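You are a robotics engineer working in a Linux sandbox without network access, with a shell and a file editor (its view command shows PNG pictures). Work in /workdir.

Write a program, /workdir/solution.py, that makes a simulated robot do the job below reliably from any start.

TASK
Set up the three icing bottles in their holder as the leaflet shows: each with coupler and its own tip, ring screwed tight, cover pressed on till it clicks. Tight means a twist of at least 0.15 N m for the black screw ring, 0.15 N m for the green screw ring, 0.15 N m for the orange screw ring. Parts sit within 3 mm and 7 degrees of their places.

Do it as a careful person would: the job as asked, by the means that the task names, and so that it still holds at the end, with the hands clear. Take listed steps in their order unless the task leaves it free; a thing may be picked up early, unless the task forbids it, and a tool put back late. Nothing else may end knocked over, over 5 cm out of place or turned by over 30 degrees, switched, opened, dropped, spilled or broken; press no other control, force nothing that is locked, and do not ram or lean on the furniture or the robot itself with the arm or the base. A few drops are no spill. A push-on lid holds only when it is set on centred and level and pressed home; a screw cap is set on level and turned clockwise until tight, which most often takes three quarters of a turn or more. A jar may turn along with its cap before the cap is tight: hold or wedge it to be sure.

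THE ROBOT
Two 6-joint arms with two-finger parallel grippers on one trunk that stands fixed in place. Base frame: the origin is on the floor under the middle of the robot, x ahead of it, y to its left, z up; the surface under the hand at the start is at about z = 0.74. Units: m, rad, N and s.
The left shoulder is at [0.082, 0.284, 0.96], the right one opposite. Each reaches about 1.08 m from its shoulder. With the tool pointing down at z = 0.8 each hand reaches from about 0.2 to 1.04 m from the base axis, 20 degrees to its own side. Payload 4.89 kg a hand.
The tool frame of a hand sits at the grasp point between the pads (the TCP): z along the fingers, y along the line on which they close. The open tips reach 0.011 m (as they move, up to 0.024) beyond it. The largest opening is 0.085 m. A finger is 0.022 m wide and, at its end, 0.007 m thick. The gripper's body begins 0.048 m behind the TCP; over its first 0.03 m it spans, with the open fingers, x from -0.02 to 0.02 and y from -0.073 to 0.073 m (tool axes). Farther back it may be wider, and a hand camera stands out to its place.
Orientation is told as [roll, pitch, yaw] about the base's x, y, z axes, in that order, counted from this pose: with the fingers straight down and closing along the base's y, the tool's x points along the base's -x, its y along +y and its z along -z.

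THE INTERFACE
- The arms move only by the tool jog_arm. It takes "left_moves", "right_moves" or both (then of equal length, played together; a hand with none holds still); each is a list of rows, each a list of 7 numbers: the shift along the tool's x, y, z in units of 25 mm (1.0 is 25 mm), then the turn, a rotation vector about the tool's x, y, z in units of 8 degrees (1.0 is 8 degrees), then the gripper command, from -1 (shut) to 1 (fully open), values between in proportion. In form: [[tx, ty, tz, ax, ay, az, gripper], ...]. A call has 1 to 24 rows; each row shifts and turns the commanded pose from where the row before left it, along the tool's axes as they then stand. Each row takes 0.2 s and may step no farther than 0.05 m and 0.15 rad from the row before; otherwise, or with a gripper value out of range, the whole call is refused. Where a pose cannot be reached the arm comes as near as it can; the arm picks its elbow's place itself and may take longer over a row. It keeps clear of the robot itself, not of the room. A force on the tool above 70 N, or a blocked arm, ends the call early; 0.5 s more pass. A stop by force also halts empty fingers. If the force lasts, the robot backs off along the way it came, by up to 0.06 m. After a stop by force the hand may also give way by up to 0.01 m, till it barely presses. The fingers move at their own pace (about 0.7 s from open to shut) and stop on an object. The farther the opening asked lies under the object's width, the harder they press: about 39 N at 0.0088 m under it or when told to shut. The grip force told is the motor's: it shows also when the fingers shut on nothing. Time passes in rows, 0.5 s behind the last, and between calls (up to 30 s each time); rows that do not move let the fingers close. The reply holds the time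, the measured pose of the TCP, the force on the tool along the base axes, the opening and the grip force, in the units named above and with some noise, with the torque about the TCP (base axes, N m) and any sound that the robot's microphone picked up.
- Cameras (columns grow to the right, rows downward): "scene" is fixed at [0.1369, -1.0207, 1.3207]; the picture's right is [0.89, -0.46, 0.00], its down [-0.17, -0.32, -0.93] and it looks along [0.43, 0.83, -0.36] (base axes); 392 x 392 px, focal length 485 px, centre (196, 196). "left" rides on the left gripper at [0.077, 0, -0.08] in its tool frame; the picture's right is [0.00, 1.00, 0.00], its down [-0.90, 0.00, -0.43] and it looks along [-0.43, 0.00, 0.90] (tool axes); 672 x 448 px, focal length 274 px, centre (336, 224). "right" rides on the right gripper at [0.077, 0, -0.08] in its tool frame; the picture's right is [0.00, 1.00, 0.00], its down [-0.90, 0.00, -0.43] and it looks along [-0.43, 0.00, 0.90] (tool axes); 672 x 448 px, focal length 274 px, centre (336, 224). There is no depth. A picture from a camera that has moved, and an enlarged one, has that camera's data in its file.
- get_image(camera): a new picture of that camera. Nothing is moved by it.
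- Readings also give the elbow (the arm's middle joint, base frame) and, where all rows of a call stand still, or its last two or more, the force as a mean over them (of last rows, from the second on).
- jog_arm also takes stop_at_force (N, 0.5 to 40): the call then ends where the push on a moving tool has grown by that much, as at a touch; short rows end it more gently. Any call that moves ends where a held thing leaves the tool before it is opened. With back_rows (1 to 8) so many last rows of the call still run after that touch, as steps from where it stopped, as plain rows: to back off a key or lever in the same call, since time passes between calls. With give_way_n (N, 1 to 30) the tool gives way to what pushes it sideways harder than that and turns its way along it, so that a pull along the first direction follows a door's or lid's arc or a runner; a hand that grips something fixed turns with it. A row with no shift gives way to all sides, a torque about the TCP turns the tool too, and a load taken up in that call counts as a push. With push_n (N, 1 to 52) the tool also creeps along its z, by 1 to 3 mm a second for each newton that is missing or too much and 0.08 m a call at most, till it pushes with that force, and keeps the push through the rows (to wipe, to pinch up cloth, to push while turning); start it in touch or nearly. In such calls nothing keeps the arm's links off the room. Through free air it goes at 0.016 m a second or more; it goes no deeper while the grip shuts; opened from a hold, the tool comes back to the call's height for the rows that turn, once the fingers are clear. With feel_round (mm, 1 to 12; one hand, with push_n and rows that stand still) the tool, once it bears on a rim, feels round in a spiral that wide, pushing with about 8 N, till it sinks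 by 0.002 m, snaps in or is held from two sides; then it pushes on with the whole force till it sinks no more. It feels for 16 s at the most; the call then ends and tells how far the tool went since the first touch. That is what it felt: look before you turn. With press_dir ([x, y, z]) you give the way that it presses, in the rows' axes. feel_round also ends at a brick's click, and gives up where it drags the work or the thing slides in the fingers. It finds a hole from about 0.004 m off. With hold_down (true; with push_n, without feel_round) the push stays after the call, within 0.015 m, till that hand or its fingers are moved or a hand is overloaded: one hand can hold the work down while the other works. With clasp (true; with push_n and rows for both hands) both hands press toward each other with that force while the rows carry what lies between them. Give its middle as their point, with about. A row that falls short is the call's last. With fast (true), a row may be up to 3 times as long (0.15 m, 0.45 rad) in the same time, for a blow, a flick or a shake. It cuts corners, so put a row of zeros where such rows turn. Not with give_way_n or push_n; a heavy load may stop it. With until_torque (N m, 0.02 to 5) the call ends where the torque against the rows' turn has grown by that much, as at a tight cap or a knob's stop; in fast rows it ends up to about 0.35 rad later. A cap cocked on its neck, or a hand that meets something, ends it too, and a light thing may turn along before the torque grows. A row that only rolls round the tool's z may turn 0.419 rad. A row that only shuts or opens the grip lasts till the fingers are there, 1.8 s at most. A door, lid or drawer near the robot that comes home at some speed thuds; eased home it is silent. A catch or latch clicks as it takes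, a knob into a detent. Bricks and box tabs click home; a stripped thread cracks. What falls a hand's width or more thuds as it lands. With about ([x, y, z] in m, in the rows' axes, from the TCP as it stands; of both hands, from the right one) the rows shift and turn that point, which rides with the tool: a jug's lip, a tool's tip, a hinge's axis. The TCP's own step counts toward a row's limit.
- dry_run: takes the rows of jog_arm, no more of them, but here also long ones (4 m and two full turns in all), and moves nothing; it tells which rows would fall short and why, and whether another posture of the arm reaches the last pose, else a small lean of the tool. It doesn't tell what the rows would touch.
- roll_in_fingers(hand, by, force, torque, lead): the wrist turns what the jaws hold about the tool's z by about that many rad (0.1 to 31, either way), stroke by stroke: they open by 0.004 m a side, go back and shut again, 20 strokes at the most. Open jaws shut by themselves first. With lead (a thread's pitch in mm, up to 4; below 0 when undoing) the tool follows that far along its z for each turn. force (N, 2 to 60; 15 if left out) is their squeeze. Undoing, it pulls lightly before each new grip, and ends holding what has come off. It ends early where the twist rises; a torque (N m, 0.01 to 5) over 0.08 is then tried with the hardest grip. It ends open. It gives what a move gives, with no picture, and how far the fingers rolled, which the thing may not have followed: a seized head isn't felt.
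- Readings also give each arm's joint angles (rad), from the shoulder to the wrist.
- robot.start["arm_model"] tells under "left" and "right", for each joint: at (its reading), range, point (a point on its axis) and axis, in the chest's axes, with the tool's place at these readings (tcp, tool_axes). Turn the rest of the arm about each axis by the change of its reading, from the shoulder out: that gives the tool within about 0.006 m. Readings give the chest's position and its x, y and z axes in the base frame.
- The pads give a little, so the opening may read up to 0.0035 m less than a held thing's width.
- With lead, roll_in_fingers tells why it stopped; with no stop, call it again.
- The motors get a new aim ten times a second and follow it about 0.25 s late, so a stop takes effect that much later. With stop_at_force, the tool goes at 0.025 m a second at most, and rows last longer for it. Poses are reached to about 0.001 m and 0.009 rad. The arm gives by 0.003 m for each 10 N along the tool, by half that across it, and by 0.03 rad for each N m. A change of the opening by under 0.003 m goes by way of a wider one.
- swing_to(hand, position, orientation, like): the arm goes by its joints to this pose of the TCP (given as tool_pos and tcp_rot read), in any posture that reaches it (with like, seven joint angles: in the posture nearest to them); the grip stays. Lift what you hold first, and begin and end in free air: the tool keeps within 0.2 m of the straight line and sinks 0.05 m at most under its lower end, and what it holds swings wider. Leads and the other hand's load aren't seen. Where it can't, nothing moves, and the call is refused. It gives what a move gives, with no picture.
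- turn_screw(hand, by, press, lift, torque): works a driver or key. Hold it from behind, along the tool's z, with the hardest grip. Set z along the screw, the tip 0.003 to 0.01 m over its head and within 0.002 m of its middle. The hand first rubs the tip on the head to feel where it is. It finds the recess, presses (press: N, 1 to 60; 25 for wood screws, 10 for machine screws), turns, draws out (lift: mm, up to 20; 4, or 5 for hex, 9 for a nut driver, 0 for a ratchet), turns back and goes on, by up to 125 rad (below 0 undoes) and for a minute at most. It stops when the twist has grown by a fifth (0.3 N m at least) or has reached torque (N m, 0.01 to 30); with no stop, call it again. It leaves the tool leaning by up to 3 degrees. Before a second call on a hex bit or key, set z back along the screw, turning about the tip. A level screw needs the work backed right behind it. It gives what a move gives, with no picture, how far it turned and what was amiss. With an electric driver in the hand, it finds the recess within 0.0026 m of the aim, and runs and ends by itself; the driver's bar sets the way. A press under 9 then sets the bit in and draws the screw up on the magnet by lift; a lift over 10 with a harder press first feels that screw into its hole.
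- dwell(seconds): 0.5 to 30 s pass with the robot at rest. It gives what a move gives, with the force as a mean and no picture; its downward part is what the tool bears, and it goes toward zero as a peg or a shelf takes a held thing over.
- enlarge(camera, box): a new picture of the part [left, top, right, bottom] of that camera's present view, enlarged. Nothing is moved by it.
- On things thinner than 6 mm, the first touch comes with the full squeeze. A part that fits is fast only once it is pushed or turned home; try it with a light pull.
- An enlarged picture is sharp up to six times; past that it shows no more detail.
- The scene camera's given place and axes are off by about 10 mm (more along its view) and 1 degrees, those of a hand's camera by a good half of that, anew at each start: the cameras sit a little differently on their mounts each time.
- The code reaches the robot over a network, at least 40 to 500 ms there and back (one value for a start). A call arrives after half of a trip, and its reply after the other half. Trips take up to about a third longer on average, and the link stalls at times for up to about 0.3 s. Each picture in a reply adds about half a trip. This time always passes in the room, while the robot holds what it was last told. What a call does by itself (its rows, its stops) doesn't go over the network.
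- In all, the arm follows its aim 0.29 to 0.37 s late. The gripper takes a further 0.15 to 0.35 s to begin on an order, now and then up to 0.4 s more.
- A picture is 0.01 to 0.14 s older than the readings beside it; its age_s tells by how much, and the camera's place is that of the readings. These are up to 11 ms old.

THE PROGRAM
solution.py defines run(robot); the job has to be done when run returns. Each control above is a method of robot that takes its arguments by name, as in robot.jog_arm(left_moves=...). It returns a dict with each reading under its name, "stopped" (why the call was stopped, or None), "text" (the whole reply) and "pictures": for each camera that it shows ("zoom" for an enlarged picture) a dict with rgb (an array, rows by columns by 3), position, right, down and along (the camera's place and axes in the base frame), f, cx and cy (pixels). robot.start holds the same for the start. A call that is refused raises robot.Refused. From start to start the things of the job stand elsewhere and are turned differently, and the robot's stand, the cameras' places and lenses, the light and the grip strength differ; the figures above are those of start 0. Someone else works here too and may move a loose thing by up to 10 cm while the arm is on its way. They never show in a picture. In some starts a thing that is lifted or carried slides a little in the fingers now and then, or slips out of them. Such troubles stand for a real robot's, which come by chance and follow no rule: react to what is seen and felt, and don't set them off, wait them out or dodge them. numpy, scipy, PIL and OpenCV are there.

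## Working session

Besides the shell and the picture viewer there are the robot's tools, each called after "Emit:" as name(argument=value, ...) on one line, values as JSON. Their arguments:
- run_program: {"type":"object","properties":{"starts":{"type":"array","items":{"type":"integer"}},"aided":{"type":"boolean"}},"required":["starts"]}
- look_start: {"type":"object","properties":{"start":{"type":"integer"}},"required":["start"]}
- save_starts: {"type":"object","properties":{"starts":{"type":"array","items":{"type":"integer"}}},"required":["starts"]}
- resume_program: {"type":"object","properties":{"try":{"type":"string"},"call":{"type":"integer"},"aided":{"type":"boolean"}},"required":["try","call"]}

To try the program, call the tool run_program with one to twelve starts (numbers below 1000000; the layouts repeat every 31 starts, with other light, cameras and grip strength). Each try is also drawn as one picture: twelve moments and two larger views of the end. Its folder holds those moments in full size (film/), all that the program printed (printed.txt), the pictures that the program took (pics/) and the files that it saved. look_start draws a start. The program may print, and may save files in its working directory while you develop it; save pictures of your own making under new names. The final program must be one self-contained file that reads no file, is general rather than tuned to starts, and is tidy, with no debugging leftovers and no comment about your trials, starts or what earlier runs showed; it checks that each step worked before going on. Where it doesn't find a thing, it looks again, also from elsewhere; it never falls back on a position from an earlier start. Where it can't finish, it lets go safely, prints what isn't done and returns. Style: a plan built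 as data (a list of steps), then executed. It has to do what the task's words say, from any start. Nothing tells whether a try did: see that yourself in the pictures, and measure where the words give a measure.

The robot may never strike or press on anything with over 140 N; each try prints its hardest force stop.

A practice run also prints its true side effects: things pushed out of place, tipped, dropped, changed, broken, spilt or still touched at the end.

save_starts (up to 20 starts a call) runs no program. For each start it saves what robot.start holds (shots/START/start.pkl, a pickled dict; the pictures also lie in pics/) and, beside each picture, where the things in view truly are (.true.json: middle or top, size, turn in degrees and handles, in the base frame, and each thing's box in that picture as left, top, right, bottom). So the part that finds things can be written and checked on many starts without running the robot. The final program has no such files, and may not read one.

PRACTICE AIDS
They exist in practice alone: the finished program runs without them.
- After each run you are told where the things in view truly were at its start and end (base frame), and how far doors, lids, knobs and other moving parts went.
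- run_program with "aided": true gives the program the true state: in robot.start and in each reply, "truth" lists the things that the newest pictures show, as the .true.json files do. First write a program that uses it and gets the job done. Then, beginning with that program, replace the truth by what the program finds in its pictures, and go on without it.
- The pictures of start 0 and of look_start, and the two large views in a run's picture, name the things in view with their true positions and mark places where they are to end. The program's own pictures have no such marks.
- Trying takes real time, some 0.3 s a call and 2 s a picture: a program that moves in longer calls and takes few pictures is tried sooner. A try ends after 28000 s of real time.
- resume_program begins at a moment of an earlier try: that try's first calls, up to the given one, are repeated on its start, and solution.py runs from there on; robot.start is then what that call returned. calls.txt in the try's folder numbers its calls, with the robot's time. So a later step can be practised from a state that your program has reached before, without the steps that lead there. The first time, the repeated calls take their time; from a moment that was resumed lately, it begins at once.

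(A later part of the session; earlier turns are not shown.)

View /workdir/v/a.png

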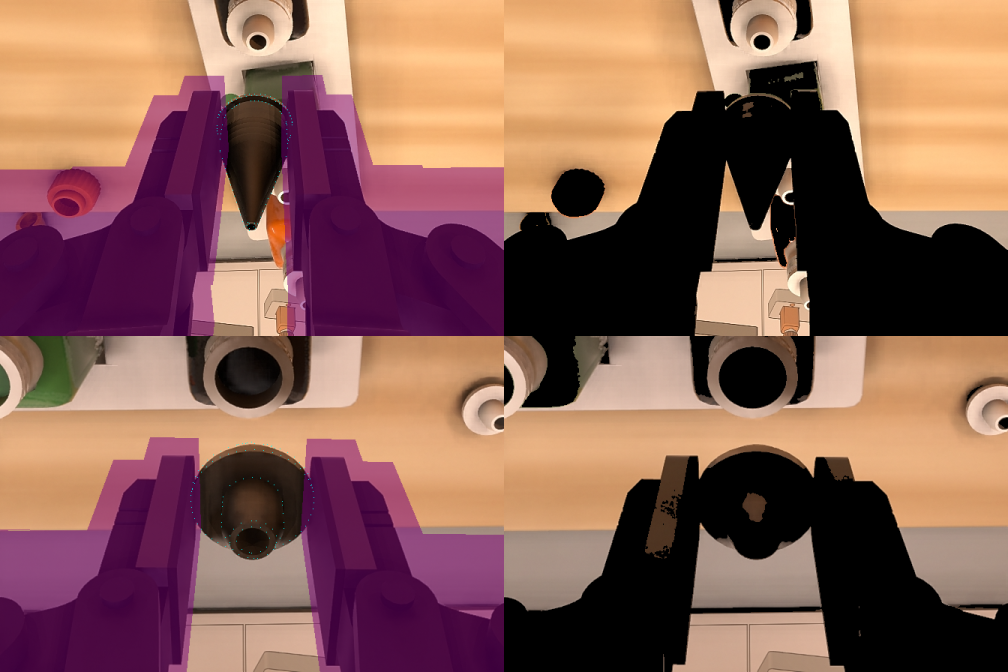

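```bash
cd /workdir && wc -l src/* && cat src/e_plan.py
```

```text
  291 src/a_core.py
  154 src/b_shapes.py
  295 src/c_view.py
  338 src/d_scene.py
  317 src/e_plan.py
  384 src/f_job.py
 1779 total


# ---------------------------------------------------------------- planning moves and grasps

CRUISING_Z = 0.885
RELEASE_PLAY = 0.016


def box_edges(low, high, spacing=4 * MM):
    pairs = itertools.combinations(box_corners(low, high), 2)
    return np.vstack([np.linspace(a, b, int(length(b - a) / spacing) + 2)
                      for a, b in pairs if np.count_nonzero(a - b) == 1])


def link_points(line):
    return np.vstack([np.linspace(a, b, 8) for a, b in zip(line, line[1:])])


def cheapest(options, extra_cost):
    """Of (cost, option) pairs, the option with the least cost plus extra cost, or None."""
    best, least = None, np.inf
    for cost, option in sorted(options, key=lambda pair: pair[0]):
        if cost >= least:
            break
        cost += extra_cost(option)
        if cost < least:
            best, least = option, cost
    return best


def crowding(gap):
    """The cost of passing things with so small a gap."""
    return 6 * np.exp(-gap / (2 * MM)) if gap > 0.3 * MM else np.inf


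class Room:
    """What one arm has to keep clear of."""
    LINK_RADIUS = 0.06
    FAR = 0.03

    def __init__(self, scene, arm, without=None):
        self.scene, self.arm = scene, arm
        holder, (leaflet, low, high) = scene.boxes()
        self.boxes = [holder, (leaflet, low - 0.1 * UP, high)]
        board = scene.board + box_edges(np.r_[-BOARD_HALF, -0.006], np.r_[BOARD_HALF, 0])
        self.things = np.vstack(
            [frame.world(box_edges(low, high)) for frame, low, high in self.boxes]
            + [part.pose.world(part.shape.skin) for part in scene.parts
               if part.pose and part is not without])
        self.points = np.vstack([self.things, board])
        self.other_hand = parking(-arm.side).p + np.outer(np.linspace(0, 0.35, 8), UP)
        self.body = np.array([[0.0, -0.1], [0.08, -0.33]]) * [1, arm.side]

    def headroom(self, tool, opening):
        corners = tool.world(hand_corners(opening))
        return (corners[:, 2] - self.scene.floor(corners)).min()

    def gap(self, tool, opening):
        """The least distance from the hand and the arm to anything; negative if out of reach."""
        posture = self.arm.posture(tool)
        if not posture or self.headroom(tool, opening) < 1.2 * MM:
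            return -1
        corners, boxes, links = hand_corners(opening), hand_boxes(opening), link_points(posture[1])
        local = tool.local(self.points)
        local = local[(local[:, 2] < 0.025 + self.FAR) & (length(local[:, :2]) < 0.105 + self.FAR)]
        gaps = [box_distance(local[:, None], boxes[:, 0], boxes[:, 1]).min(initial=self.FAR),
                length(links[:, None] - self.points[::40]).min() - self.LINK_RADIUS - 0.01,
                links[:, 2].min() - BOARD_Z - self.LINK_RADIUS,
                length(np.vstack([links, tool.p])[:, None] - self.other_hand).min() - 0.2,
                length(links[:, None, :2] - self.body).min() - 0.27,
                box_distance(tool.local(links[:8, None]), boxes[:-2, 0], boxes[:-2, 1]).min() - 0.06]
        for frame, low, high in self.boxes:
            gaps += [box_distance(frame.local(tool.world(corners)), low, high).min(),
                     box_distance(frame.local(links), low, high).min() - self.LINK_RADIUS]
        return min(gaps)

    def travel_gap(self, tool):
        """The same for the hand as it is now, with its load."""
        gap = self.gap(tool, self.arm.asked_opening)
        if self.arm.load:
            local = (tool @ self.arm.hold).local(self.points)
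            gap = min(gap, box_distance(local, *self.arm.load.shape.bounds).min())
        return gap

    def within_reach(self, tool):
        """The pose, drawn toward the middle of the arm's range as far as needed."""
        middle = np.r_[0.55, 0.15 * self.arm.side, tool.p[2]]
        nearer = (tool.shifted(t * (middle - tool.p)) for t in np.linspace(0, 1, 50))
        return next(filter(self.arm.posture, nearer), tool)

    def viewpoint(self, target, distance, yaw, pitch):
        """A free pose in which the camera faces a target, leaning back if it is far; or None."""
        for lean in np.arange(0, 0.9, 0.08):
            axes = rot_y(-lean) @ tool_axes(yaw, pitch)
            place = target - axes @ CAMERA_MOUNT.world(distance * UP)
            tool = Pose(np.r_[place[:2], max(place[2], CRUISING_Z)], axes)
            if self.travel_gap(tool) > 0.015:
                return tool
        return None

    def route(self, goal):
        """The corners of a clear way to a pose: up as far as needed, across and down."""
        start = self.arm.pose
        margin = min(0.015, 0.8 * self.travel_gap(goal))
        lowest = CRUISING_Z + (self.arm.load.shape.radius if self.arm.load else 0)
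        heights = max(start.p[2], goal.p[2], lowest) + np.arange(0, 0.25, 0.03)
        for detour, z in itertools.product((False, True), heights if margin > 0 else ()):
            up, across = (self.within_reach(Pose(np.r_[pose.p[:2], z], pose.R))
                          for pose in (start, goal))
            middle = [Pose(np.r_[0.55, 0.15 * self.arm.side, z], DOWN)] if detour else []
            corners = [up, *middle, across, goal]
            if all(self.travel_gap(pose) > margin for a, b in zip(corners, corners[1:])
                   for pose in self.arm.line(a, b, 0.015)):
                return corners
        return None


def parking(side):
    return Pose(np.array([0.36, 0.58 * side, 1.10]), DOWN)


def wrist_cost(tool):
    """A small preference for having the camera on the side away from the robot."""
    return 0.15 * (1 + tool.R[0, 0])


def serves(arm, pocket):
    """Whether an arm can work straight down over a pocket."""
    return all(arm.posture(Pose(pocket.p + height * UP, DOWN)) for height in (0.06, 0.17))


def spun_like(shape, pose, model):
    """The same part in the same place, its frame spun about the axis to be like a model's."""
    turn = pose.R.T @ model.R
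    spin = np.arctan2(turn[1, 0] - turn[0, 1], turn[0, 0] + turn[1, 1])
    return pose @ level_pose(0, 0, 0, spin - wrap(spin, np.pi / 2) if shape.square else spin)


def hold_pitch(hold):
    """The tool's pitch at which a held part stands upright."""
    return np.arctan2(hold.axis[0], -hold.axis[2])


def centred(part, hold):
    """A part's pose in the tool frame once the pads have closed on it and squared it up."""
    tilt = rot(np.cross(hold.axis, unit(hold.axis * [1, 0, 1])))
    waist = Pose(part.kind.waists[0] * UP, np.eye(3))
    return Pose((hold @ waist).p * [1, 0, 1], tilt @ hold.R) @ waist.inverse()


def held_width(part, hold):
    """The gap between the pads; a square part is wider across its corners."""
    extra = 2 * part.shape.flat(0) * (abs(unit(hold.R[1, :2])).sum() - 1)
    return round(part.kind.width + extra, 4)


def way_down(part, hold):
    """How to put a held part on a flat surface, upright if possible: cost, pitch, TCP height."""
    upright, points = hold_pitch(hold), hold.world(part.shape.points)
    corners = hand_corners(held_width(part, hold))
    ways = [(np.inf, 0, 0)]
    for rest, lean in itertools.product(part.shape.rests[:-1], (0, 0.12, 0.24)):
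        pitch = upright - np.sign(upright) * (rest + lean)
        up = tool_axes(0, pitch)[2]
        foot = -(points @ up).min()
        drop = max(0.3 * MM, 1.6 * MM - (corners @ up).min() - foot)
        if drop < 11 * MM and abs(pitch) < 1.2:
            cost = 3 * (rest > 0) + 3 * rest + 5 * lean + 0.2 * drop / MM + 0.5 * pitch ** 2
            ways.append((cost, pitch, foot + drop))
    return min(ways)


@dataclass(frozen=True)
class Grasp:
    arm: Arm
    tool: Pose
    width: float
    opening: float
    direct: bool = False

    def likeness(self, tool):
        """1 for a tool that is turned as in this grasp, falling to 0 for one that is not."""
        return np.exp(6 * (np.vdot(self.tool.R, tool.R) - 3))

    def above(self, height):
        """The pose from which the fingers come down along the part's sides."""
        closing = self.tool.R[:, 1]
        return self.tool.shifted(height * unit(UP - closing[2] * closing))


def waist_grip(kind, waist, bite, axes=DOWN, aside=0.0):
    """The tool's pose in a part's frame when the pads hold its waist."""
    return Pose(waist * UP - axes @ [aside, 0, tip_reach(kind.width) - bite], axes)


def grips(part):
    """Tool poses in the part's frame that close on its waist: cost, whether straight, pose."""
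    kind = part.kind
    for spin, pitch, waist, bite, aside in itertools.product(
            (0, np.pi / 4) if part.shape.square else (0,), np.radians(np.arange(-175, 181, 5)),
            kind.waists, (kind.bite, 0.55 * kind.bite), np.array([0, -2.5, 2.5, -5, 5]) * MM):
        tool = waist_grip(kind, waist, bite, tool_axes(spin, pitch), aside)
        cost = 0.12 * abs(aside) / MM + 0.8 * (bite < kind.bite) + 0.3 * kind.waists.index(waist)
        yield cost + 3 * spin, spin == pitch == 0, tool


def plan_grasp(scene, arms, part):
    """The best grasp: one that can set the part in place, else one to stand it up or pass it on.

    Grasps like those that were tried before count as worse.
    """
    shape, axis = part.shape, part.pose.axis
    model = rot_z(np.arctan2(axis[1], axis[0])) @ rot_y(part.pose.tilt)
    pose = spun_like(shape, part.pose, Pose(0 * UP, model if abs(axis[2]) < 0.995 else np.eye(3)))
    frames = [pose @ level_pose(0, 0, 0, spin)
              for spin in np.radians(np.arange(0, 360, 90 if shape.square else 15))]
    frames = [frame for frame in frames if abs(frame.R[2, 1]) < (0.75 if shape.square else 0.3)]
    rooms = {arm: Room(scene, arm, without=part) for arm in arms}
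    serving = [arm for arm in arms if serves(arm, scene.pocket(part.slot))]
    options = []
    for cost, straight, grip in grips(part):
        width = held_width(part, grip.inverse())
        widest = max(width, 2 * shape.bounds[1][0])
        detour = 4 + way_down(part, grip.inverse())[0]
        for frame in frames:
            tool = frame @ grip
            if tool.axis[2] > -0.4:
                continue
            awkward = wrist_cost(tool) + 1 + tool.axis[2] + abs(tool.R[2, 1])
            for arm, (play, tight) in itertools.product(arms, ((0.016, 0), (0.007, 0.8))):
                direct = straight and arm in serving
                across = 1.5 * max(0, 0.1 - arm.side * tool.p[1])
                stale = sum(2 * old.likeness(tool) for old in part.grasps if old.arm is arm)
                options.append((cost + awkward + tight + across + stale + (0 if direct else detour),
                                Grasp(arm, tool, width, widest + play, direct)))

    def closeness(grasp):
        room = rooms[grasp.arm]
        gap = room.gap(grasp.tool, grasp.opening)
        if gap <= 0 or room.headroom(grasp.tool, grasp.width) < 1.2 * MM:
            return np.inf
        return crowding(min(gap, *(room.gap(grasp.above(h), grasp.opening) for h in (0.02, 0.06))))

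    return cheapest(options, closeness)


def plan_seating(scene, arm, part, hold, askew=0 * UP):
    """The tool pose that holds a part in its place, closing along askew if that is given."""
    room = Room(scene, arm, without=part)
    yaws = np.radians(np.arange(0, 360, 90 if part.shape.square else 10))
    tools = [scene.seat(part) @ level_pose(0, 0, 0, yaw) @ hold.inverse() for yaw in yaws]

    def closeness(tool):
        return crowding(min(room.gap(tool.shifted(h * UP), part.kind.width + RELEASE_PLAY)
                            for h in (0.01, 0.05)))

    return cheapest([(wrist_cost(tool) + 1 - abs(askew @ tool.R[:, 1]), tool) for tool in tools],
                    closeness)


def plan_set_down(scene, arm, takers):
    """The tool pose that puts the held part on a free spot of the board within a taker's reach."""
    part, room = arm.load, Room(scene, arm)
    cost, pitch, height = way_down(part, arm.hold)
    middle = arm.hold.world(part.shape.middle)
    spots = scene.board + lattice(*(np.arange(0.045 - half, half - 0.044, 0.02)
                                    for half in BOARD_HALF), [0]).reshape(-1, 3)
    options = []
    for spot in spots:
        space = length((room.things - spot)[:, :2]).min() - part.shape.radius
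        if space < 0.012 or not any(serves(taker, Pose(spot, DOWN)) for taker in takers):
            continue
        remote = (length((spot - arm.pose.p)[:2]) + length(spot - scene.pocket(part.slot).p)
                  + 3 * length(spot[:2] - [0.6, 0]) + 40 * max(0, 0.07 - space))
        for yaw in np.radians(np.arange(0, 360, 20)):
            axes = tool_axes(yaw, pitch)
            tool = Pose(np.r_[(spot - axes @ middle)[:2], spot[2] + height], axes)
            options.append((cost + remote + 0.1 * length(turn_of(axes.T @ arm.pose.R)), tool))

    def closeness(tool):
        opening = held_width(part, arm.hold) + RELEASE_PLAY
        return crowding(min(room.gap(tool.shifted(h * UP), opening) for h in (0, 0.07)) / 3)

    return cheapest(options, closeness)


def plan_holder_shift(scene, arms):
    """The shortest clear shift of the holder that brings all its pockets within reach."""
    loose = np.vstack([part.pose.world(part.shape.skin) for part in scene.loose_parts()])

    def blocked(shift):
        served = all(any(serves(arm, scene.pocket(slot).shifted(0.75 * shift)) for arm in arms)
                     for slot in SLOTS)
        clear = all(HOLDER.borders(scene.holder.shifted(t * shift).local(loose))[0].max() < -3 * MM
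                    for t in (0.3, 0.6, 1))
        return 0 if served and clear else np.inf

    return cheapest([(far, far * rot_z(way)[:, 0]) for far in np.arange(0.02, 0.15, 0.005)
                     for way in np.radians(np.arange(120, 241, 10))], blocked)


def plan_holder_grasp(scene, arms):
    """A grasp of a bridge between two pockets."""
    rooms = {arm: Room(scene, arm) for arm in arms}
    options = []
    for arm, side, yaw, pitch in itertools.product(arms, (-0.5, 0.5), (0, np.pi),
                                                   np.linspace(-0.5, 0.5, 11)):
        axes = tool_axes(yaw, pitch)
        tips = np.array([side * HOLDER.PITCH, 0, -0.012])
        tool = scene.holder @ Pose(tips - tip_reach(HOLDER.BRIDGE) * axes[:, 2], axes)
        options.append((abs(pitch) + wrist_cost(tool), Grasp(arm, tool, HOLDER.BRIDGE, 0.05)))

    def closeness(grasp):
        room = rooms[grasp.arm]
        return crowding(min(room.gap(grasp.above(h), grasp.opening) for h in (0.03, 0.07)))

    return cheapest(options, closeness)
```

```bash
cd /workdir && cat src/f_job.py
```

```text
# ---------------------------------------------------------------- looking

def need(result, complaint):
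    """Passes a result on, unless it tells of a failure."""
    if result is None or isinstance(result, (bool, np.bool_)) and not result:
        raise Trouble(complaint)
    return result


class Looker:
    """Moves the arms through free air, one at a time, and keeps the scene up to date."""
    GLANCES = ((0.52, 0.35, 0.15), (0.52, 0.05, 0.15), (0.68, 0.10, 0.10))    # x, y, pitch
    ROUND = ((0.30, 1.5, 0.1), (0.22, 1.3, 0.6), (0.22, 0, 0), (0.30, 0, 0.65),
             (0.22, -1.3, 0.6), (0.30, -1.5, 0.1))                            # distance, yaw, pitch
    OVERVIEW, CLOSE_UP = (0.29, 0, 0.28), (0.20, 0, 0.05)

    def __init__(self, robot, scene):
        self.robot, self.scene = robot, scene
        self.arms = [Arm(robot, name) for name in ("left", "right")]

    def arm_near(self, point):
        return min((arm for arm in self.arms if arm.side * point[1] > -0.2),
                   key=lambda arm: length(arm.pose.p - point))

    def travel(self, arm, goal):
        corners = need(Room(self.scene, arm).route(goal), "the arm has no clear way")
        need(arm.move(*corners), "the arm was stopped on its way")

    def park(self, arm):
        if length(arm.pose.p - parking(arm.side).p) > 0.02:
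            self.travel(arm, parking(arm.side))

    def go(self, arm, goal):
        self.park(next(other for other in self.arms if other is not arm))
        self.travel(arm, goal)

    def picture(self, arm, part=None):
        """A view from where the hand is, enlarged round a part if one is given."""
        if part:
            lens = self.robot.start["pictures"][arm.name]
            x, y, z = (arm.pose @ arm.mount).local(part.centre)
            half = (part.shape.radius + 0.022) * np.array([1.5, 1])
            box = np.array([[x, y] - half, [x, y] + half]) * lens["f"] / z + [lens["cx"], lens["cy"]]
            box = np.clip(box, 0, lens["rgb"].shape[1::-1]).astype(int).ravel().tolist()
            picture = self.robot.enlarge(camera=arm.name, box=box)["pictures"]["zoom"]
        else:
            picture = self.robot.get_image(camera=arm.name)["pictures"][arm.name]
        view = View(picture, arm.pose, arm.mount, arm.opening)
        if arm.load and not (part and part.name == arm.load.name):
            arm.carried().hide_in(view)
        return view

    def visit(self, arm, stops, part=None):
        """Views from those stops (target, distance, yaw, pitch) that the empty hand can reach."""
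        arm.asked_opening = FULL_OPENING
        room, views = Room(self.scene, arm), []
        for tool in filter(None, (room.viewpoint(*stop) for stop in stops)):
            self.go(arm, tool)
            views.append(self.picture(arm, part))
        return views

    def glance(self, arm):
        """Views from high above everything, taken before anything is known."""
        views = []
        for x, y, pitch in self.GLANCES:
            tool = Pose(np.array([x, arm.side * y, 1.12]), tool_axes(0, pitch))
            need(arm.move(tool), "the arm was stopped on its way")
            views.append(self.picture(arm))
            views[-1].place(arm.mount, margin=0.008)
        need(arm.move(parking(arm.side)), "the arm was stopped on its way")
        return views

    def sweep(self, arm):
        """Views of the arm's half of the table."""
        rows = ((0.08, (-0.13, 0.02, 0.17)), (0.25, (0.17, 0.02, -0.13)), (0.42, (-0.13, 0.02, 0.17)))
        return self.visit(arm, [(self.scene.board + [x, arm.side * y, 0], *self.OVERVIEW)
                                for y, row in rows for x in row])

    def survey(self):
        """Finds the board, the leaflet, the holder and the parts, and calibrates the cameras."""
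        scene = self.scene
        for arm in self.arms:
            high = Pose(np.r_[arm.pose.p[:2], max(arm.pose.p[2], 1.0)], arm.pose.R)
            need(arm.move(high, parking(arm.side)), "the arm was stopped on its way")
        glances = [self.glance(arm) for arm in self.arms]
        views = sum(glances, [])
        scene.spot_fixtures(views, spot_holder(views))
        views = []
        for arm, own in zip(self.arms, glances):
            middle = scene.holder.p - HOLDER.HEIGHT / 2 * UP
            own += self.visit(arm, [(middle, distance, arm.side * yaw, pitch)
                                    for distance, yaw, pitch in self.ROUND]) + self.sweep(arm)
            arm.mount, scene.holder = calibrate(own, scene.holder)
            need(agreement(HOLDER, scene.holder, own)[0] > scene.SURE, "the holder is not clear")
            views += own
        scene.spot_fixtures(views, scene.holder)
        scene.find(scene.parts, views)

    def look_around(self, spot):
        """Views of the surroundings of a spot."""
        shifts = 0.07 * np.array([[-1, 1, 0], [1, 1, 0], [0, 0, 0], [1, -1, 0], [-1, -1, 0]])
        return self.visit(self.arm_near(spot), [(np.r_[spot[:2], BOARD_Z] + shift, *self.OVERVIEW)
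                                                for shift in shifts])

    def inspect(self, arm, part):
        """Measures a part from two sides; tells whether it is about where it was thought to be."""
        views = self.visit(arm, [(part.centre + [0, side * arm.side * 0.055, 0], *self.CLOSE_UP)
                                 for side in (1, -1)], part)
        return len(views) > 0 and self.scene.track(part, views)

    def search_near(self, spot):
        """Seeks the loose parts anew that were last seen near a spot."""
        near = [part for part in self.scene.loose_parts() if length((part.centre - spot)[:2]) < 0.11]
        self.scene.find(near, self.look_around(spot))

    def locate(self, part):
        """Measures a part closely; if it is gone, seeks it nearby and then everywhere."""
        def confirmed():
            return part.pose is not None and self.inspect(self.arm_near(part.centre), part)

        if confirmed():
            return
        if part.pose:
            self.search_near(part.centre)
            if confirmed():
                return
        views = [view for arm in self.arms for view in self.sweep(arm)]
        self.scene.find([other for other in self.scene.parts if not other.seated], views)
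        need(confirmed(), f"the {part.name} is not to be seen")

    def check_holder(self, arm):
        """Measures the holder from where the hand is; if it is gone, seeks it."""
        scene = self.scene
        if scene.track_holder([self.picture(arm)], scene.holder):
            return
        room, views = Room(scene, arm), []
        for x, y in ((0.06, 0.1), (0.06, -0.1), (-0.06, -0.1), (-0.06, 0.1), (0, 0)):
            tool = room.viewpoint(scene.holder.p + [x, y, 0], 0.38, 0, 0.28)
            self.go(arm, need(tool, "there is no view of the holder"))
            views.append(self.picture(arm))
        need(scene.track_holder(views, orient_holder(views, spot_holder(views))),
             "the holder is not to be seen")


# ---------------------------------------------------------------- handling

class Worker(Looker):
    """The steps of the job; each checks its result and raises Trouble if it did not work."""
    HOVER, SQUEEZE = 0.05, 0.006
    TOUCH_FORCE, SEATING_FORCE, SNAP_FORCES = 8, 4, (12, 20, 30)
    TORQUE, LEAD = 0.23, 2.5

    def lower(self, arm, *poses, tolerance=MM):
        """Comes to the last pose gently and precisely; tells whether nothing was in the way."""
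        if not arm.move(*poses, stop_at_force=self.TOUCH_FORCE):
            return False
        arm.settle(poses[-1], tolerance)
        return True

    def take_hold(self, grasp):
        """Comes down from above a grasp and closes; backs off if the thing is not felt there."""
        arm = grasp.arm
        if self.lower(arm, grasp.above(self.HOVER), grasp.tool):
            arm.grip(grasp.width - self.SQUEEZE)
            if arm.holds(grasp.width):
                return True
            arm.grip(grasp.opening)
        arm.move(grasp.above(self.HOVER))
        return False

    def release(self, arm):
        """Opens the fingers and rises clear of what they held."""
        if arm.load:
            arm.load.pose, arm.load = arm.carried().pose, None
        arm.grip(arm.opening + RELEASE_PLAY)
        arm.move(arm.pose.shifted(self.HOVER * UP), step=0.02)

    def check_hold(self, arm):
        """Measures how the load sits in the fingers."""
        part, tool = arm.carried(), arm.pose
        need(arm.holds(held_width(part, arm.hold)), f"the {part.name} has slipped")
        pose = self.scene.track_held(part, self.picture(arm, part), tool)
        arm.hold = tool.inverse() @ need(pose, f"the {part.name} has slipped")

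    def pick(self, part):
        """Takes a part up; gives the grasp, or None if the fingers have no room."""
        scene = self.scene
        self.locate(part)
        grasp = plan_grasp(scene, self.arms, part)
        if not grasp:
            return None
        arm = grasp.arm
        arm.asked_opening = grasp.opening
        self.go(arm, grasp.above(self.HOVER))
        need(scene.still_there(part, self.picture(arm, part)), f"the {part.name} has moved")
        part.grasps.append(grasp)
        if not self.take_hold(grasp):
            self.search_near(part.centre)
            raise Trouble(f"the fingers missed the {part.name}")
        arm.load, arm.hold, part.pose = part, centred(part, arm.pose.inverse() @ part.pose), None
        need(arm.move(grasp.above(self.HOVER), step=0.02), f"the {part.name} did not come up")
        return grasp

    def put_down(self, arm):
        """Puts the load on a free spot, upright if it can be, within reach of its pocket's arm."""
        scene, part = self.scene, arm.load
        takers = self.serving(part.slot) or self.arms
        tool = need(plan_set_down(scene, arm, takers), "there is no free spot")
        self.go(arm, tool.shifted(self.HOVER * UP))
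        arm.move(tool, stop_at_force=self.SEATING_FORCE)
        self.release(arm)

    def press_home(self, arm, part, tool):
        """Presses a held part down, a cover till it clicks; notes whether it went all the way."""
        arm.heard = ""
        arm.press(self.SEATING_FORCE)
        part.pressed = arm.pose.p[2] - tool.p[2] < part.kind.short
        for force in self.SNAP_FORCES if part.pressed and part.kind.name == "cover" else ():
            if "snap" not in arm.heard:
                arm.press(force)
        return part.pressed

    def insert(self, arm):
        """Lowers the load into its place; tells whether it went down all the way."""
        scene, part, kind = self.scene, arm.load, arm.load.kind
        tool = need(plan_seating(scene, arm, part, arm.hold), "the hand has no room at the holder")
        self.go(arm, tool.shifted((kind.entry + self.HOVER) * UP))
        self.check_holder(arm)
        if length((scene.seat(part).p - arm.carried().pose.p)[:2]) > 0.015:
            return False
        if guide := scene.guide(part):
            need(scene.track(guide, [self.picture(arm, guide)]), f"the {guide.name} is not clear")
        self.check_hold(arm)
        tool = spun_like(part.shape, scene.seat(part), arm.carried().pose) @ arm.hold.inverse()
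        way = [tool.shifted((kind.entry + height) * UP) for height in (0.04, 0.003)]
        return self.lower(arm, *way, tolerance=0.3 * MM) and self.press_home(arm, part, tool)

    def bring(self, part):
        """Carries a part to its place or, if it cannot go there yet, to a better spot."""
        grasp = self.pick(part) or self.pick(self.scene.neighbour(part))
        arm = need(grasp, f"the fingers have no room at the {part.name}").arm
        for _ in range(3 if grasp.direct and arm.load is part else 0):
            if self.insert(arm):
                break
        if self.scene.near_place(arm.carried()):
            self.release(arm)
        else:
            self.put_down(arm)

    def reach_over(self, part, askew=0 * UP):
        """Holds the open fingers over a part's place; gives the grasp that would hold it there."""
        scene, kind, before = self.scene, part.kind, self.scene.seat(part)
        arm = need(min(self.serving(part.slot), key=lambda arm: length(arm.pose.p - before.p),
                       default=None), "the holder is out of reach")
        hold = waist_grip(kind, kind.waists[0], kind.bite).inverse()
        tool = need(plan_seating(scene, arm, part, hold, askew), "the hand has no room")
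        arm.asked_opening = kind.width + RELEASE_PLAY
        self.go(arm, tool.shifted((kind.entry + self.HOVER) * UP))
        self.check_holder(arm)
        need(length(scene.seat(part).p - before.p) < 1.5 * MM, "the holder has moved")
        return Grasp(arm, tool, kind.width, arm.asked_opening)

    def reseat(self, part):
        """Closes on a part that sits askew in its place, which centres it, and presses it home."""
        off = part.centre - self.scene.seat(part).world(part.shape.middle)
        grasp = self.reach_over(part, unit(off * [1, 1, 0]))
        if self.take_hold(replace(grasp, tool=grasp.tool.shifted(max(off[2], 3 * MM) * UP))):
            self.press_home(grasp.arm, part, grasp.tool.shifted(max(3 * MM - off[2], 0) * UP))
            self.release(grasp.arm)

    def fit(self, part):
        """Looks and acts in turn until a part is seen in its place."""
        for _ in range(6):
            self.fetch_holder()
            self.locate(part)
            if part.pressed and self.scene.confirm(part):
                return
            part.pressed = False
            if self.scene.near_place(part):
                self.reseat(part)
            else:
                self.bring(part)
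            if part.pressed:
                part.pose = spun_like(part.shape, self.scene.seat(part), part.pose)
        raise Trouble(f"the {part.name} is not in its place yet")

    def serving(self, slot):
        return [arm for arm in self.arms if serves(arm, self.scene.pocket(slot))]

    def fetch_holder(self):
        """Draws the holder nearer if a pocket is beyond the arms' reach."""
        scene = self.scene
        if all(map(self.serving, SLOTS)):
            return
        shift = need(plan_holder_shift(scene, self.arms), "the holder has no room to come nearer")
        grasp = need(plan_holder_grasp(scene, self.arms), "the holder is out of reach")
        arm, before = grasp.arm, scene.holder
        arm.asked_opening = grasp.opening
        self.go(arm, grasp.above(0.1))
        self.check_holder(arm)
        need(length(scene.holder.p - before.p) < 2 * MM, "the holder has moved")
        need(self.take_hold(grasp), "the fingers missed the holder")
        arm.move(grasp.tool.shifted(shift), stop_at_force=20)
        scene.move_holder(scene.holder.shifted((arm.pose.p - grasp.tool.p) * [1, 1, 0]))
        self.release(arm)
        self.go(arm, grasp.above(0.1).shifted(shift))
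        self.check_holder(arm)

    def tighten(self, ring):
        """Screws a ring down until the wrist feels the torque; the pocket holds the bottle."""
        grasp = self.reach_over(ring)
        arm = grasp.arm
        tool = Pose(np.r_[ring.pose.p[:2], grasp.tool.p[2] - THREAD_TRAVEL / 2], grasp.tool.R)
        need(self.lower(arm, tool.shifted(self.HOVER * UP)), "the hand has no room")
        tight = any(self.lower(arm, tool) and arm.roll(8, self.TORQUE, self.LEAD) for _ in range(5))
        arm.grip(grasp.opening)
        arm.move(arm.pose.shifted(self.HOVER * UP))
        need(tight, f"the {ring.name} does not get tight")
        ring.pose = self.scene.seat(ring, THREAD_TRAVEL)
        need(self.inspect(arm, ring) and self.scene.confirm(ring, THREAD_TRAVEL),
             f"the {ring.name} has not gone down its thread")

    def let_go(self):
        """Leaves no load in a hand: puts it down, or notes that it has fallen."""
        for arm in self.arms:
            if arm.load and arm.read("gripper_force") > 3:
                self.put_down(arm)
            elif part := arm.load:
                self.release(arm)
                part.pose = level_pose(*part.centre[:2], self.scene.floor(part.centre))

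    def clear_hands(self):
        self.let_go()
        for arm in self.arms:
            self.park(arm)


# ---------------------------------------------------------------- the plan

@dataclass(frozen=True)
class Step:
    words: str
    action: callable
    parts: tuple = ()
    attempts: int = 6


def make_plan(scene):
    """The leaflet's steps in their order."""
    plan = [Step("find the holder and the parts", Worker.survey, attempts=3)]
    for kind, slot in itertools.product(KINDS, SLOTS):
        part = scene.part(kind, slot)
        plan.append(Step(f"fit the {part.name}", Worker.fit, (part,)))
        if kind == "ring":
            plan.append(Step(f"screw the {part.name} tight", Worker.tighten, (part,)))
    return plan


LAST_STEP = Step("take the hands away", Worker.clear_hands, attempts=3)


def execute(worker, step):
    """Tries a step until it works; tells whether it did."""
    for _ in range(step.attempts):
        try:
            worker.let_go()
            step.action(worker, *step.parts)
            return True
        except (Trouble, worker.robot.Refused) as trouble:
            print(f"{step.words}: {trouble}")
    return False


def run(robot):
    worker = Worker(robot, Scene(all_parts()))
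    undone = list(itertools.dropwhile(lambda step: execute(worker, step), make_plan(worker.scene)))
    if not execute(worker, LAST_STEP):
        undone.append(LAST_STEP)
    for step in undone:
        print(f"Not done: {step.words}")
    if not undone:
        print("All three bottles are set up.")
```

```bash
cd /workdir && cat src/d_scene.py
```

```text
# ---------------------------------------------------------------- what stands where

SLOTS = {-1: "black", 0: "green", 1: "orange"}    # counted along the holder's x
BOARD_HALF = np.array([0.165, 0.390])
LEAFLET_HALF_WIDTH, LEAFLET_LENGTH, LEAFLET_SLOPE = 0.21, 0.32, np.radians(62)


def spot_board(views):
    """The middle of the wooden board, which is yellower than the table round it."""
    cell = 2 * MM
    grid = work_area(BOARD_Z, cell)
    plan = plan_view(views, lambda view: view.tone(GREEN) - view.tone(BLUE), grid)
    plan = np.clip(np.nan_to_num(plan, nan=0.25), 0.1, 0.4)
    patch = lattice(np.arange(-95, 96) * cell, np.arange(-207, 208) * cell)
    rim = box_distance(patch, -BOARD_HALF, BOARD_HALF)
    inner, outer = ((s * rim > 0) * np.exp(-abs(rim) / 0.008) for s in (-1, 1))
    score = cv2.filter2D(plan, -1, inner / inner.sum() - outer / outer.sum())
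    return grid.reshape(-1, 3)[score.argmax()]


def spot_leaflet(views, board):
    """The frame of the leaflet's face: at the middle of its foot, x up the slope, z outward."""
    cell = 2 * MM
    grid = lattice(board[0] + np.arange(0.1, 0.5, cell), board[1] + np.arange(-0.45, 0.45, cell),
                   [TABLE_Z + 0.007])[:, :, 0]
    plan = plan_view(views, lambda view: view.tone(RED), grid)
    plan = np.nan_to_num(plan, nan=np.nanmedian(plan))
    patch = lattice(np.arange(-60, 61) * cell, np.arange(-115, 116) * cell, [0])[:, :, 0]
    found = []
    for yaw in np.radians(np.arange(-25, 26)):
        back, side, _ = np.moveaxis(patch @ rot_z(yaw), -1, 0)
        kernel = back * np.exp(-(back / 0.004) ** 2) * (abs(side) < LEAFLET_HALF_WIDTH)
        score = cv2.filter2D(plan, -1, kernel)
        found.append((score.max(), yaw, grid.reshape(-1, 3)[score.argmax()]))
    _, yaw, foot = max(found, key=lambda entry: entry[0])
    return Pose(foot, rot_z(yaw) @ rot_y(-LEAFLET_SLOPE))


@dataclass(eq=False)
class Part:
    name: str
    kind: Kind
    slot: int
    shape: Shape
    paint: str
    pose: Pose = None
    pressed: bool = False
    seated: bool = False
    grasps: list = field(default_factory=list)

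    @property
    def centre(self):
        return self.pose.world(self.shape.middle)

    @property
    def top(self):
        return self.pose.world(self.shape.points)[:, 2].max()

    def hide_in(self, view):
        points = self.pose.world(self.shape.points)
        mask = view.hull(points + 2 * MM * unit(points - self.centre))
        view.hide(mask, self.top)
        view.explained |= mask


@dataclass(frozen=True, order=True)
class Sighting:
    evidence: float
    quality: float
    pose: Pose = field(compare=False)

    def unless_beaten(self, rival):
        """This sighting, unless one that was fitted more freely is clearly better."""
        return rival if rival.evidence > 1.2 * self.evidence else self


def flat_shifts(reach):
    return lattice(*[np.linspace(-reach, reach, 17)] * 2, [0]).reshape(-1, 3)


def best_supported(shape, views, poses, shifts, keep):
    """Shifts each pose to where the views have most edges for it, and keeps the best ones."""
    supports = np.array([sum(view.edge_support(shape, pose, shifts) for view in views)
                         for pose in poses])
    return [poses[k].shifted(shifts[supports[k].argmax()])
            for k in np.argsort(-supports.max(1))[:keep]]


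def turns_of(shape, tilts, headings):
    """Orientations with the given tilts; a square shape is also spun about its axis."""
    turns = []
    for tilt in tilts:
        if np.sin(tilt) < 0.01:
            yaws = np.radians(np.arange(0, 90, 10)) if shape.square else [0]
        else:
            yaws = np.linspace(0, 2 * np.pi, int(headings * np.sin(tilt) + 0.5), endpoint=False)
        turns += [rot_z(yaw) @ rot_y(tilt) for yaw in yaws]
    return turns


class Scene:
    """The board, the leaflet, the holder and the parts, as last seen."""
    SURE, LIKELY = 0.6, 0.45

    def __init__(self, parts):
        self.parts = parts
        self.board = self.leaflet = self.holder = None

    def spot_fixtures(self, views, holder):
        self.board = spot_board(views)
        self.leaflet = spot_leaflet(views, self.board)
        self.holder = orient_holder(views, holder)

    def part(self, kind, slot):
        return next(part for part in self.parts if (part.kind.name, part.slot) == (kind, slot))

    def loose_parts(self):
        return [part for part in self.parts if part.pose and not part.seated]

    def move_holder(self, pose):
        """Takes a new pose of the holder; what is seated goes with it."""
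        change = pose @ self.holder.inverse()
        self.holder = pose
        for part in self.parts:
            if part.seated:
                part.pose = change @ part.pose

    def pocket(self, slot):
        return self.holder @ level_pose(slot * HOLDER.PITCH, 0, -HOLDER.DEPTH)

    def guide(self, part):
        return part.kind.guide and self.part(part.kind.guide, part.slot)

    def seat(self, part, sunk=0.0):
        """The pose of a part when set in place."""
        pocket, guide = self.pocket(part.slot), self.guide(part)
        x, y, _ = guide.pose.p if guide else pocket.p
        return Pose(np.array([x, y, pocket.p[2] + part.kind.seat - sunk]), pocket.R)

    def misfit(self, part, sunk=0.0):
        """How far a part is from its place: sideways, in height and in tilt."""
        x, y, z = self.pocket(part.slot).local(part.pose.p)
        return np.array([max(abs(x), abs(y)), abs(z - part.kind.seat + sunk), part.pose.tilt])

    def near_place(self, part):
        return all(self.misfit(part) < [0.007, part.kind.entry + 0.003, 0.35])

    def confirm(self, part, sunk=0.0):
        """Counts a part as seated if it was measured in its place; tells whether it was."""
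        if not all(self.misfit(part, sunk) < [2.7 * MM, 1.9 * MM, np.radians(5)]):
            return False
        part.pose = level_pose(*part.pose.p[:2], self.seat(part, sunk).p[2], part.pose.yaw)
        part.seated = True
        return True

    def neighbour(self, part):
        return min(self.loose_parts(),
                   key=lambda other: (other is part, length(other.centre - part.centre)))

    def boxes(self):
        """The holder and the leaflet, each as a frame and two corners."""
        return [(self.holder, -np.r_[HOLDER.HALF, HOLDER.HEIGHT], np.r_[HOLDER.HALF, 0]),
                (self.leaflet, np.r_[-0.004, -LEAFLET_HALF_WIDTH, -0.01],
                 np.r_[LEAFLET_LENGTH, LEAFLET_HALF_WIDTH, 0])]

    def beyond_table(self, points):
        return box_distance((points - self.board)[..., :2], -BOARD_HALF - [0.04, 0.16],
                            BOARD_HALF + [0.43, 0.16])

    def beyond_board(self, points):
        return box_distance((points - self.board)[..., :2], -BOARD_HALF, BOARD_HALF)

    def floor(self, points):
        """The height of the table, the board, the holder or its pocket under points."""
        rim, *pockets = HOLDER.borders(self.holder.local(points))[:4]
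        holder = self.holder.p[2] - HOLDER.DEPTH * (np.min(pockets, 0) < MM)
        return np.where(rim > 0, holder, np.where(self.beyond_board(points) < 0, BOARD_Z, TABLE_Z))

    def furnish(self, view, without=()):
        """Marks in a view what the board, the holder and the known parts hide."""
        view.hide(self.beyond_board(view.ground(BOARD_Z)) < 0, BOARD_Z - 2 * MM)
        view.hide(view.hull(self.holder.world(HOLDER.points)), self.holder.p[2] - 2 * MM)
        for part in self.parts:
            if part.pose and part not in without:
                part.hide_in(view)
        return view

    def bare(self, view):
        """The pixels that would show no edges if no part were there."""
        table = view.ground(TABLE_Z)
        mask = ((self.beyond_table(table) < -3 * MM) & (abs(self.beyond_board(table)) > 2 * MM)
                & (abs(self.beyond_board(view.ground(BOARD_Z))) > 2 * MM))
        for frame, low, high in self.boxes():
            mask &= ~view.hull(frame.world(box_corners(low - 3 * MM, high + 3 * MM)))
        mask |= HOLDER.borders(self.holder.local(view.ground(self.holder.p[2]))).min(0) > 3 * MM
        return mask

    def judge(self, part, pose, views):
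        """How well edges and colour bear out that a part has a pose."""
        share, extent = agreement(part.shape, pose, views)
        painted = np.hstack([view.read(view.painted(part.paint),
                                       pose.world([part.shape.surface(pose.local(view.camera.p))]))
                             for view in views])
        quality = share * min(1, 4 * np.nansum(painted) / (np.isfinite(painted).sum() + 20),
                              3 * np.isfinite(painted).mean())
        return Sighting((quality - 0.25) * np.sqrt(extent), quality, pose)

    def rests(self, shape, pose):
        """Whether a shape neither floats nor lies deep in what is under it."""
        points = pose.world(shape.points)
        gaps = points[:, 2] - self.floor(points)
        return gaps.min() < 3 * MM and np.mean(gaps < -3 * MM) < 0.04

    def guesses(self, shape, views, spot, turns, keep):
        """The poses on the ground near a spot that have most edges in the views."""
        shifts = flat_shifts(0.007 + 0.3 * shape.radius)
        bases = [Pose(np.r_[(spot - turn @ shape.middle)[:2], z - min(shape.points @ turn[2])], turn)
                 for turn in turns for z in np.unique(self.floor(spot + 1.5 * shifts))]
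        return best_supported(shape, views, bases, shifts, keep)

    def best_fit(self, part, views, guesses, slack, axes=np.eye(3), grounded=True):
        reach = 1.5 * MM + part.shape.radius / 12
        poses = [refine(part.shape, guess, views, slack, reach, axes) for guess in guesses]
        return max((self.judge(part, pose, views) for pose in poses
                    if not grounded or self.rests(part.shape, pose)), default=Sighting(0, 0, None))

    def sight(self, part, views, spot, thorough=True):
        """The best sighting of a part near a spot: standing or, if thorough, lying or leaning."""
        shape = part.shape
        turns = turns_of(shape, shape.rests if thorough else [0], 24)
        guesses = self.guesses(shape, views, spot, turns, 6 if thorough else 3)
        resting = self.best_fit(part, views, guesses, SLIDING)
        if not thorough:
            return resting
        if resting.quality < self.SURE:
            turns = turns_of(shape, np.radians(np.arange(15, 170, 18)), 20)
            if shape.square:
                turns += [turn @ rot_z(spin) for spin in (0.5, 1.05)
                          for turn in turns_of(shape, np.radians([15, 70, 90]), 20)]
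            guesses += self.guesses(shape, views, spot, turns, 10)
        return resting.unless_beaten(self.best_fit(part, views, guesses, FREE))

    def track(self, part, views):
        """Measures a part anew in close views; tells whether it is still about there."""
        beneath = [other for other in self.parts if other.seated and other.top < part.top + 5 * MM
                   and length((other.centre - part.centre)[:2]) < 0.015]
        views = [self.furnish(view, without=[part, *beneath]) for view in views]
        best = self.best_fit(part, views, [part.pose], SLIDING, grounded=False)
        if len(views) > 1:
            best = best.unless_beaten(self.best_fit(part, views, [part.pose], FREE, grounded=False))
        if best.quality < self.SURE and not beneath:
            best = max(best, self.sight(part, views, part.centre))
        elif best.quality < self.SURE + 0.1 and len(views) > 1:
            bases = [Pose(part.pose.p + rise * MM * UP, turn) for rise in range(0, 16, 3)
                     for turn in turns_of(part.shape, (0, 0.2, 0.4), 30)]
            guesses = best_supported(part.shape, views, bases, flat_shifts(0.007), 6)
            best = best.unless_beaten(self.best_fit(part, views, guesses, FREE, grounded=False))
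        if best.quality > self.LIKELY:
            part.pose = best.pose
        return best.quality > self.LIKELY

    def still_there(self, part, view):
        """Whether a view shows a part just where it was measured."""
        views = [self.furnish(view, without=[part])]
        pose = refine(part.shape, part.pose, views, SLIDING, reach=1.5 * MM)
        return (length(pose.p - part.pose.p) < 2.5 * MM
                and self.judge(part, pose, views).quality > self.LIKELY)

    def track_held(self, part, view, tool):
        """The pose of a part in the fingers, which may have slid between the pads; or None."""
        shape, views = part.shape, [view]
        turns = [rot(angle * tool.R[:, 1]) @ part.pose.R for angle in np.linspace(-0.5, 0.5, 9)]
        bases = [Pose(part.centre - turn @ shape.middle, turn) for turn in turns]
        guesses = best_supported(shape, views, bases, flat_shifts(0.01) @ tool.R.T[[0, 2, 1]], 2)
        steady = self.best_fit(part, views, [part.pose], GRIPPED, tool.R, grounded=False)
        slid = self.best_fit(part, views, [part.pose, *guesses], SLIPPING, tool.R, grounded=False)
        best = steady.unless_beaten(slid)
        return best.pose if best.quality > self.LIKELY else None

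    def track_holder(self, views, guess):
        """Measures the holder anew; tells whether it is about at a guessed pose."""
        before = self.holder
        self.move_holder(guess)
        views = [self.furnish(view) for view in views]
        pose = refine(HOLDER, guess, views, SLIDING, reach=6 * MM)
        found = agreement(HOLDER, pose, views)[0] > self.SURE
        self.move_holder(pose if found else before)
        return found

    def clues(self, part, views):
        """Spots where the views agree on the part's colour or, if it has none, on bent edges."""
        cell = 3 * MM
        grid = work_area(0, cell)
        grid[..., 2] = np.maximum(self.floor(grid), BOARD_Z - 6 * MM) + 0.25 * part.shape.height
        votes = plan_view(views, lambda view: view.clutter() if part.paint == "plain"
                          else view.painted(part.paint), grid)
        votes = np.nan_to_num(votes) * (self.beyond_table(grid) < -cell)
        votes = ndimage.gaussian_filter(votes, 0.3 * part.shape.radius / cell)
        peaks = (votes == ndimage.maximum_filter(votes, 7)) & (votes > 0.05)
        return grid[peaks][np.argsort(-votes[peaks])][:6]

    def find(self, parts, views):
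        """Seeks parts in the views, where no known thing explains what is seen."""
        for view in views:
            self.furnish(view, without=parts).explained |= ~self.bare(view)
        for part in parts:
            clues = [(spot, best_views(views, spot)) for spot in self.clues(part, views)]
            part.pose, quality = None, self.LIKELY
            for thorough, (spot, near) in itertools.product((False, True), clues):
                if quality < self.SURE and len(near) > 1:
                    sighting = self.sight(part, near, spot, thorough)
                    if sighting.quality > quality:
                        part.pose, quality = sighting.pose, sighting.quality
            for view in views if part.pose else ():
                part.hide_in(view)


def best_views(views, spot, count=4):
    """The views that show a spot and its surroundings largest."""
    around = spot + box_corners([-0.012, -0.012, 0], [0.012, 0.012, 0.015])[None]
    shown = [view.shows(view.project(around), around[..., 2]).mean() for view in views]
    ranked = [(share / length(view.camera.p - spot), view)
              for share, view in zip(shown, views) if share > 0.3]
    return [view for _, view in sorted(ranked, key=lambda entry: -entry[0])[:count]]


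def all_parts():
    """The parts, those first that are easiest to find."""
    coloured = [Part(f"{colour} {kind}", KINDS[kind], slot, shape, colour)
                for kind, shape in (("bottle", BOTTLE), ("ring", RING), ("cover", COVER))
                for slot, colour in SLOTS.items()]
    couplers = [Part(f"coupler for the {colour} bottle", KINDS["coupler"], slot, COUPLER, "plain")
                for slot, colour in SLOTS.items()]
    return [*coloured, Part("gold grass tip", KINDS["tip"], 0, GRASS_TIP, "gold"),
            Part("pink star tip", KINDS["tip"], 1, STAR_TIP, "pink"), *couplers,
            Part("silver round tip", KINDS["tip"], -1, ROUND_TIP, "plain")]
```

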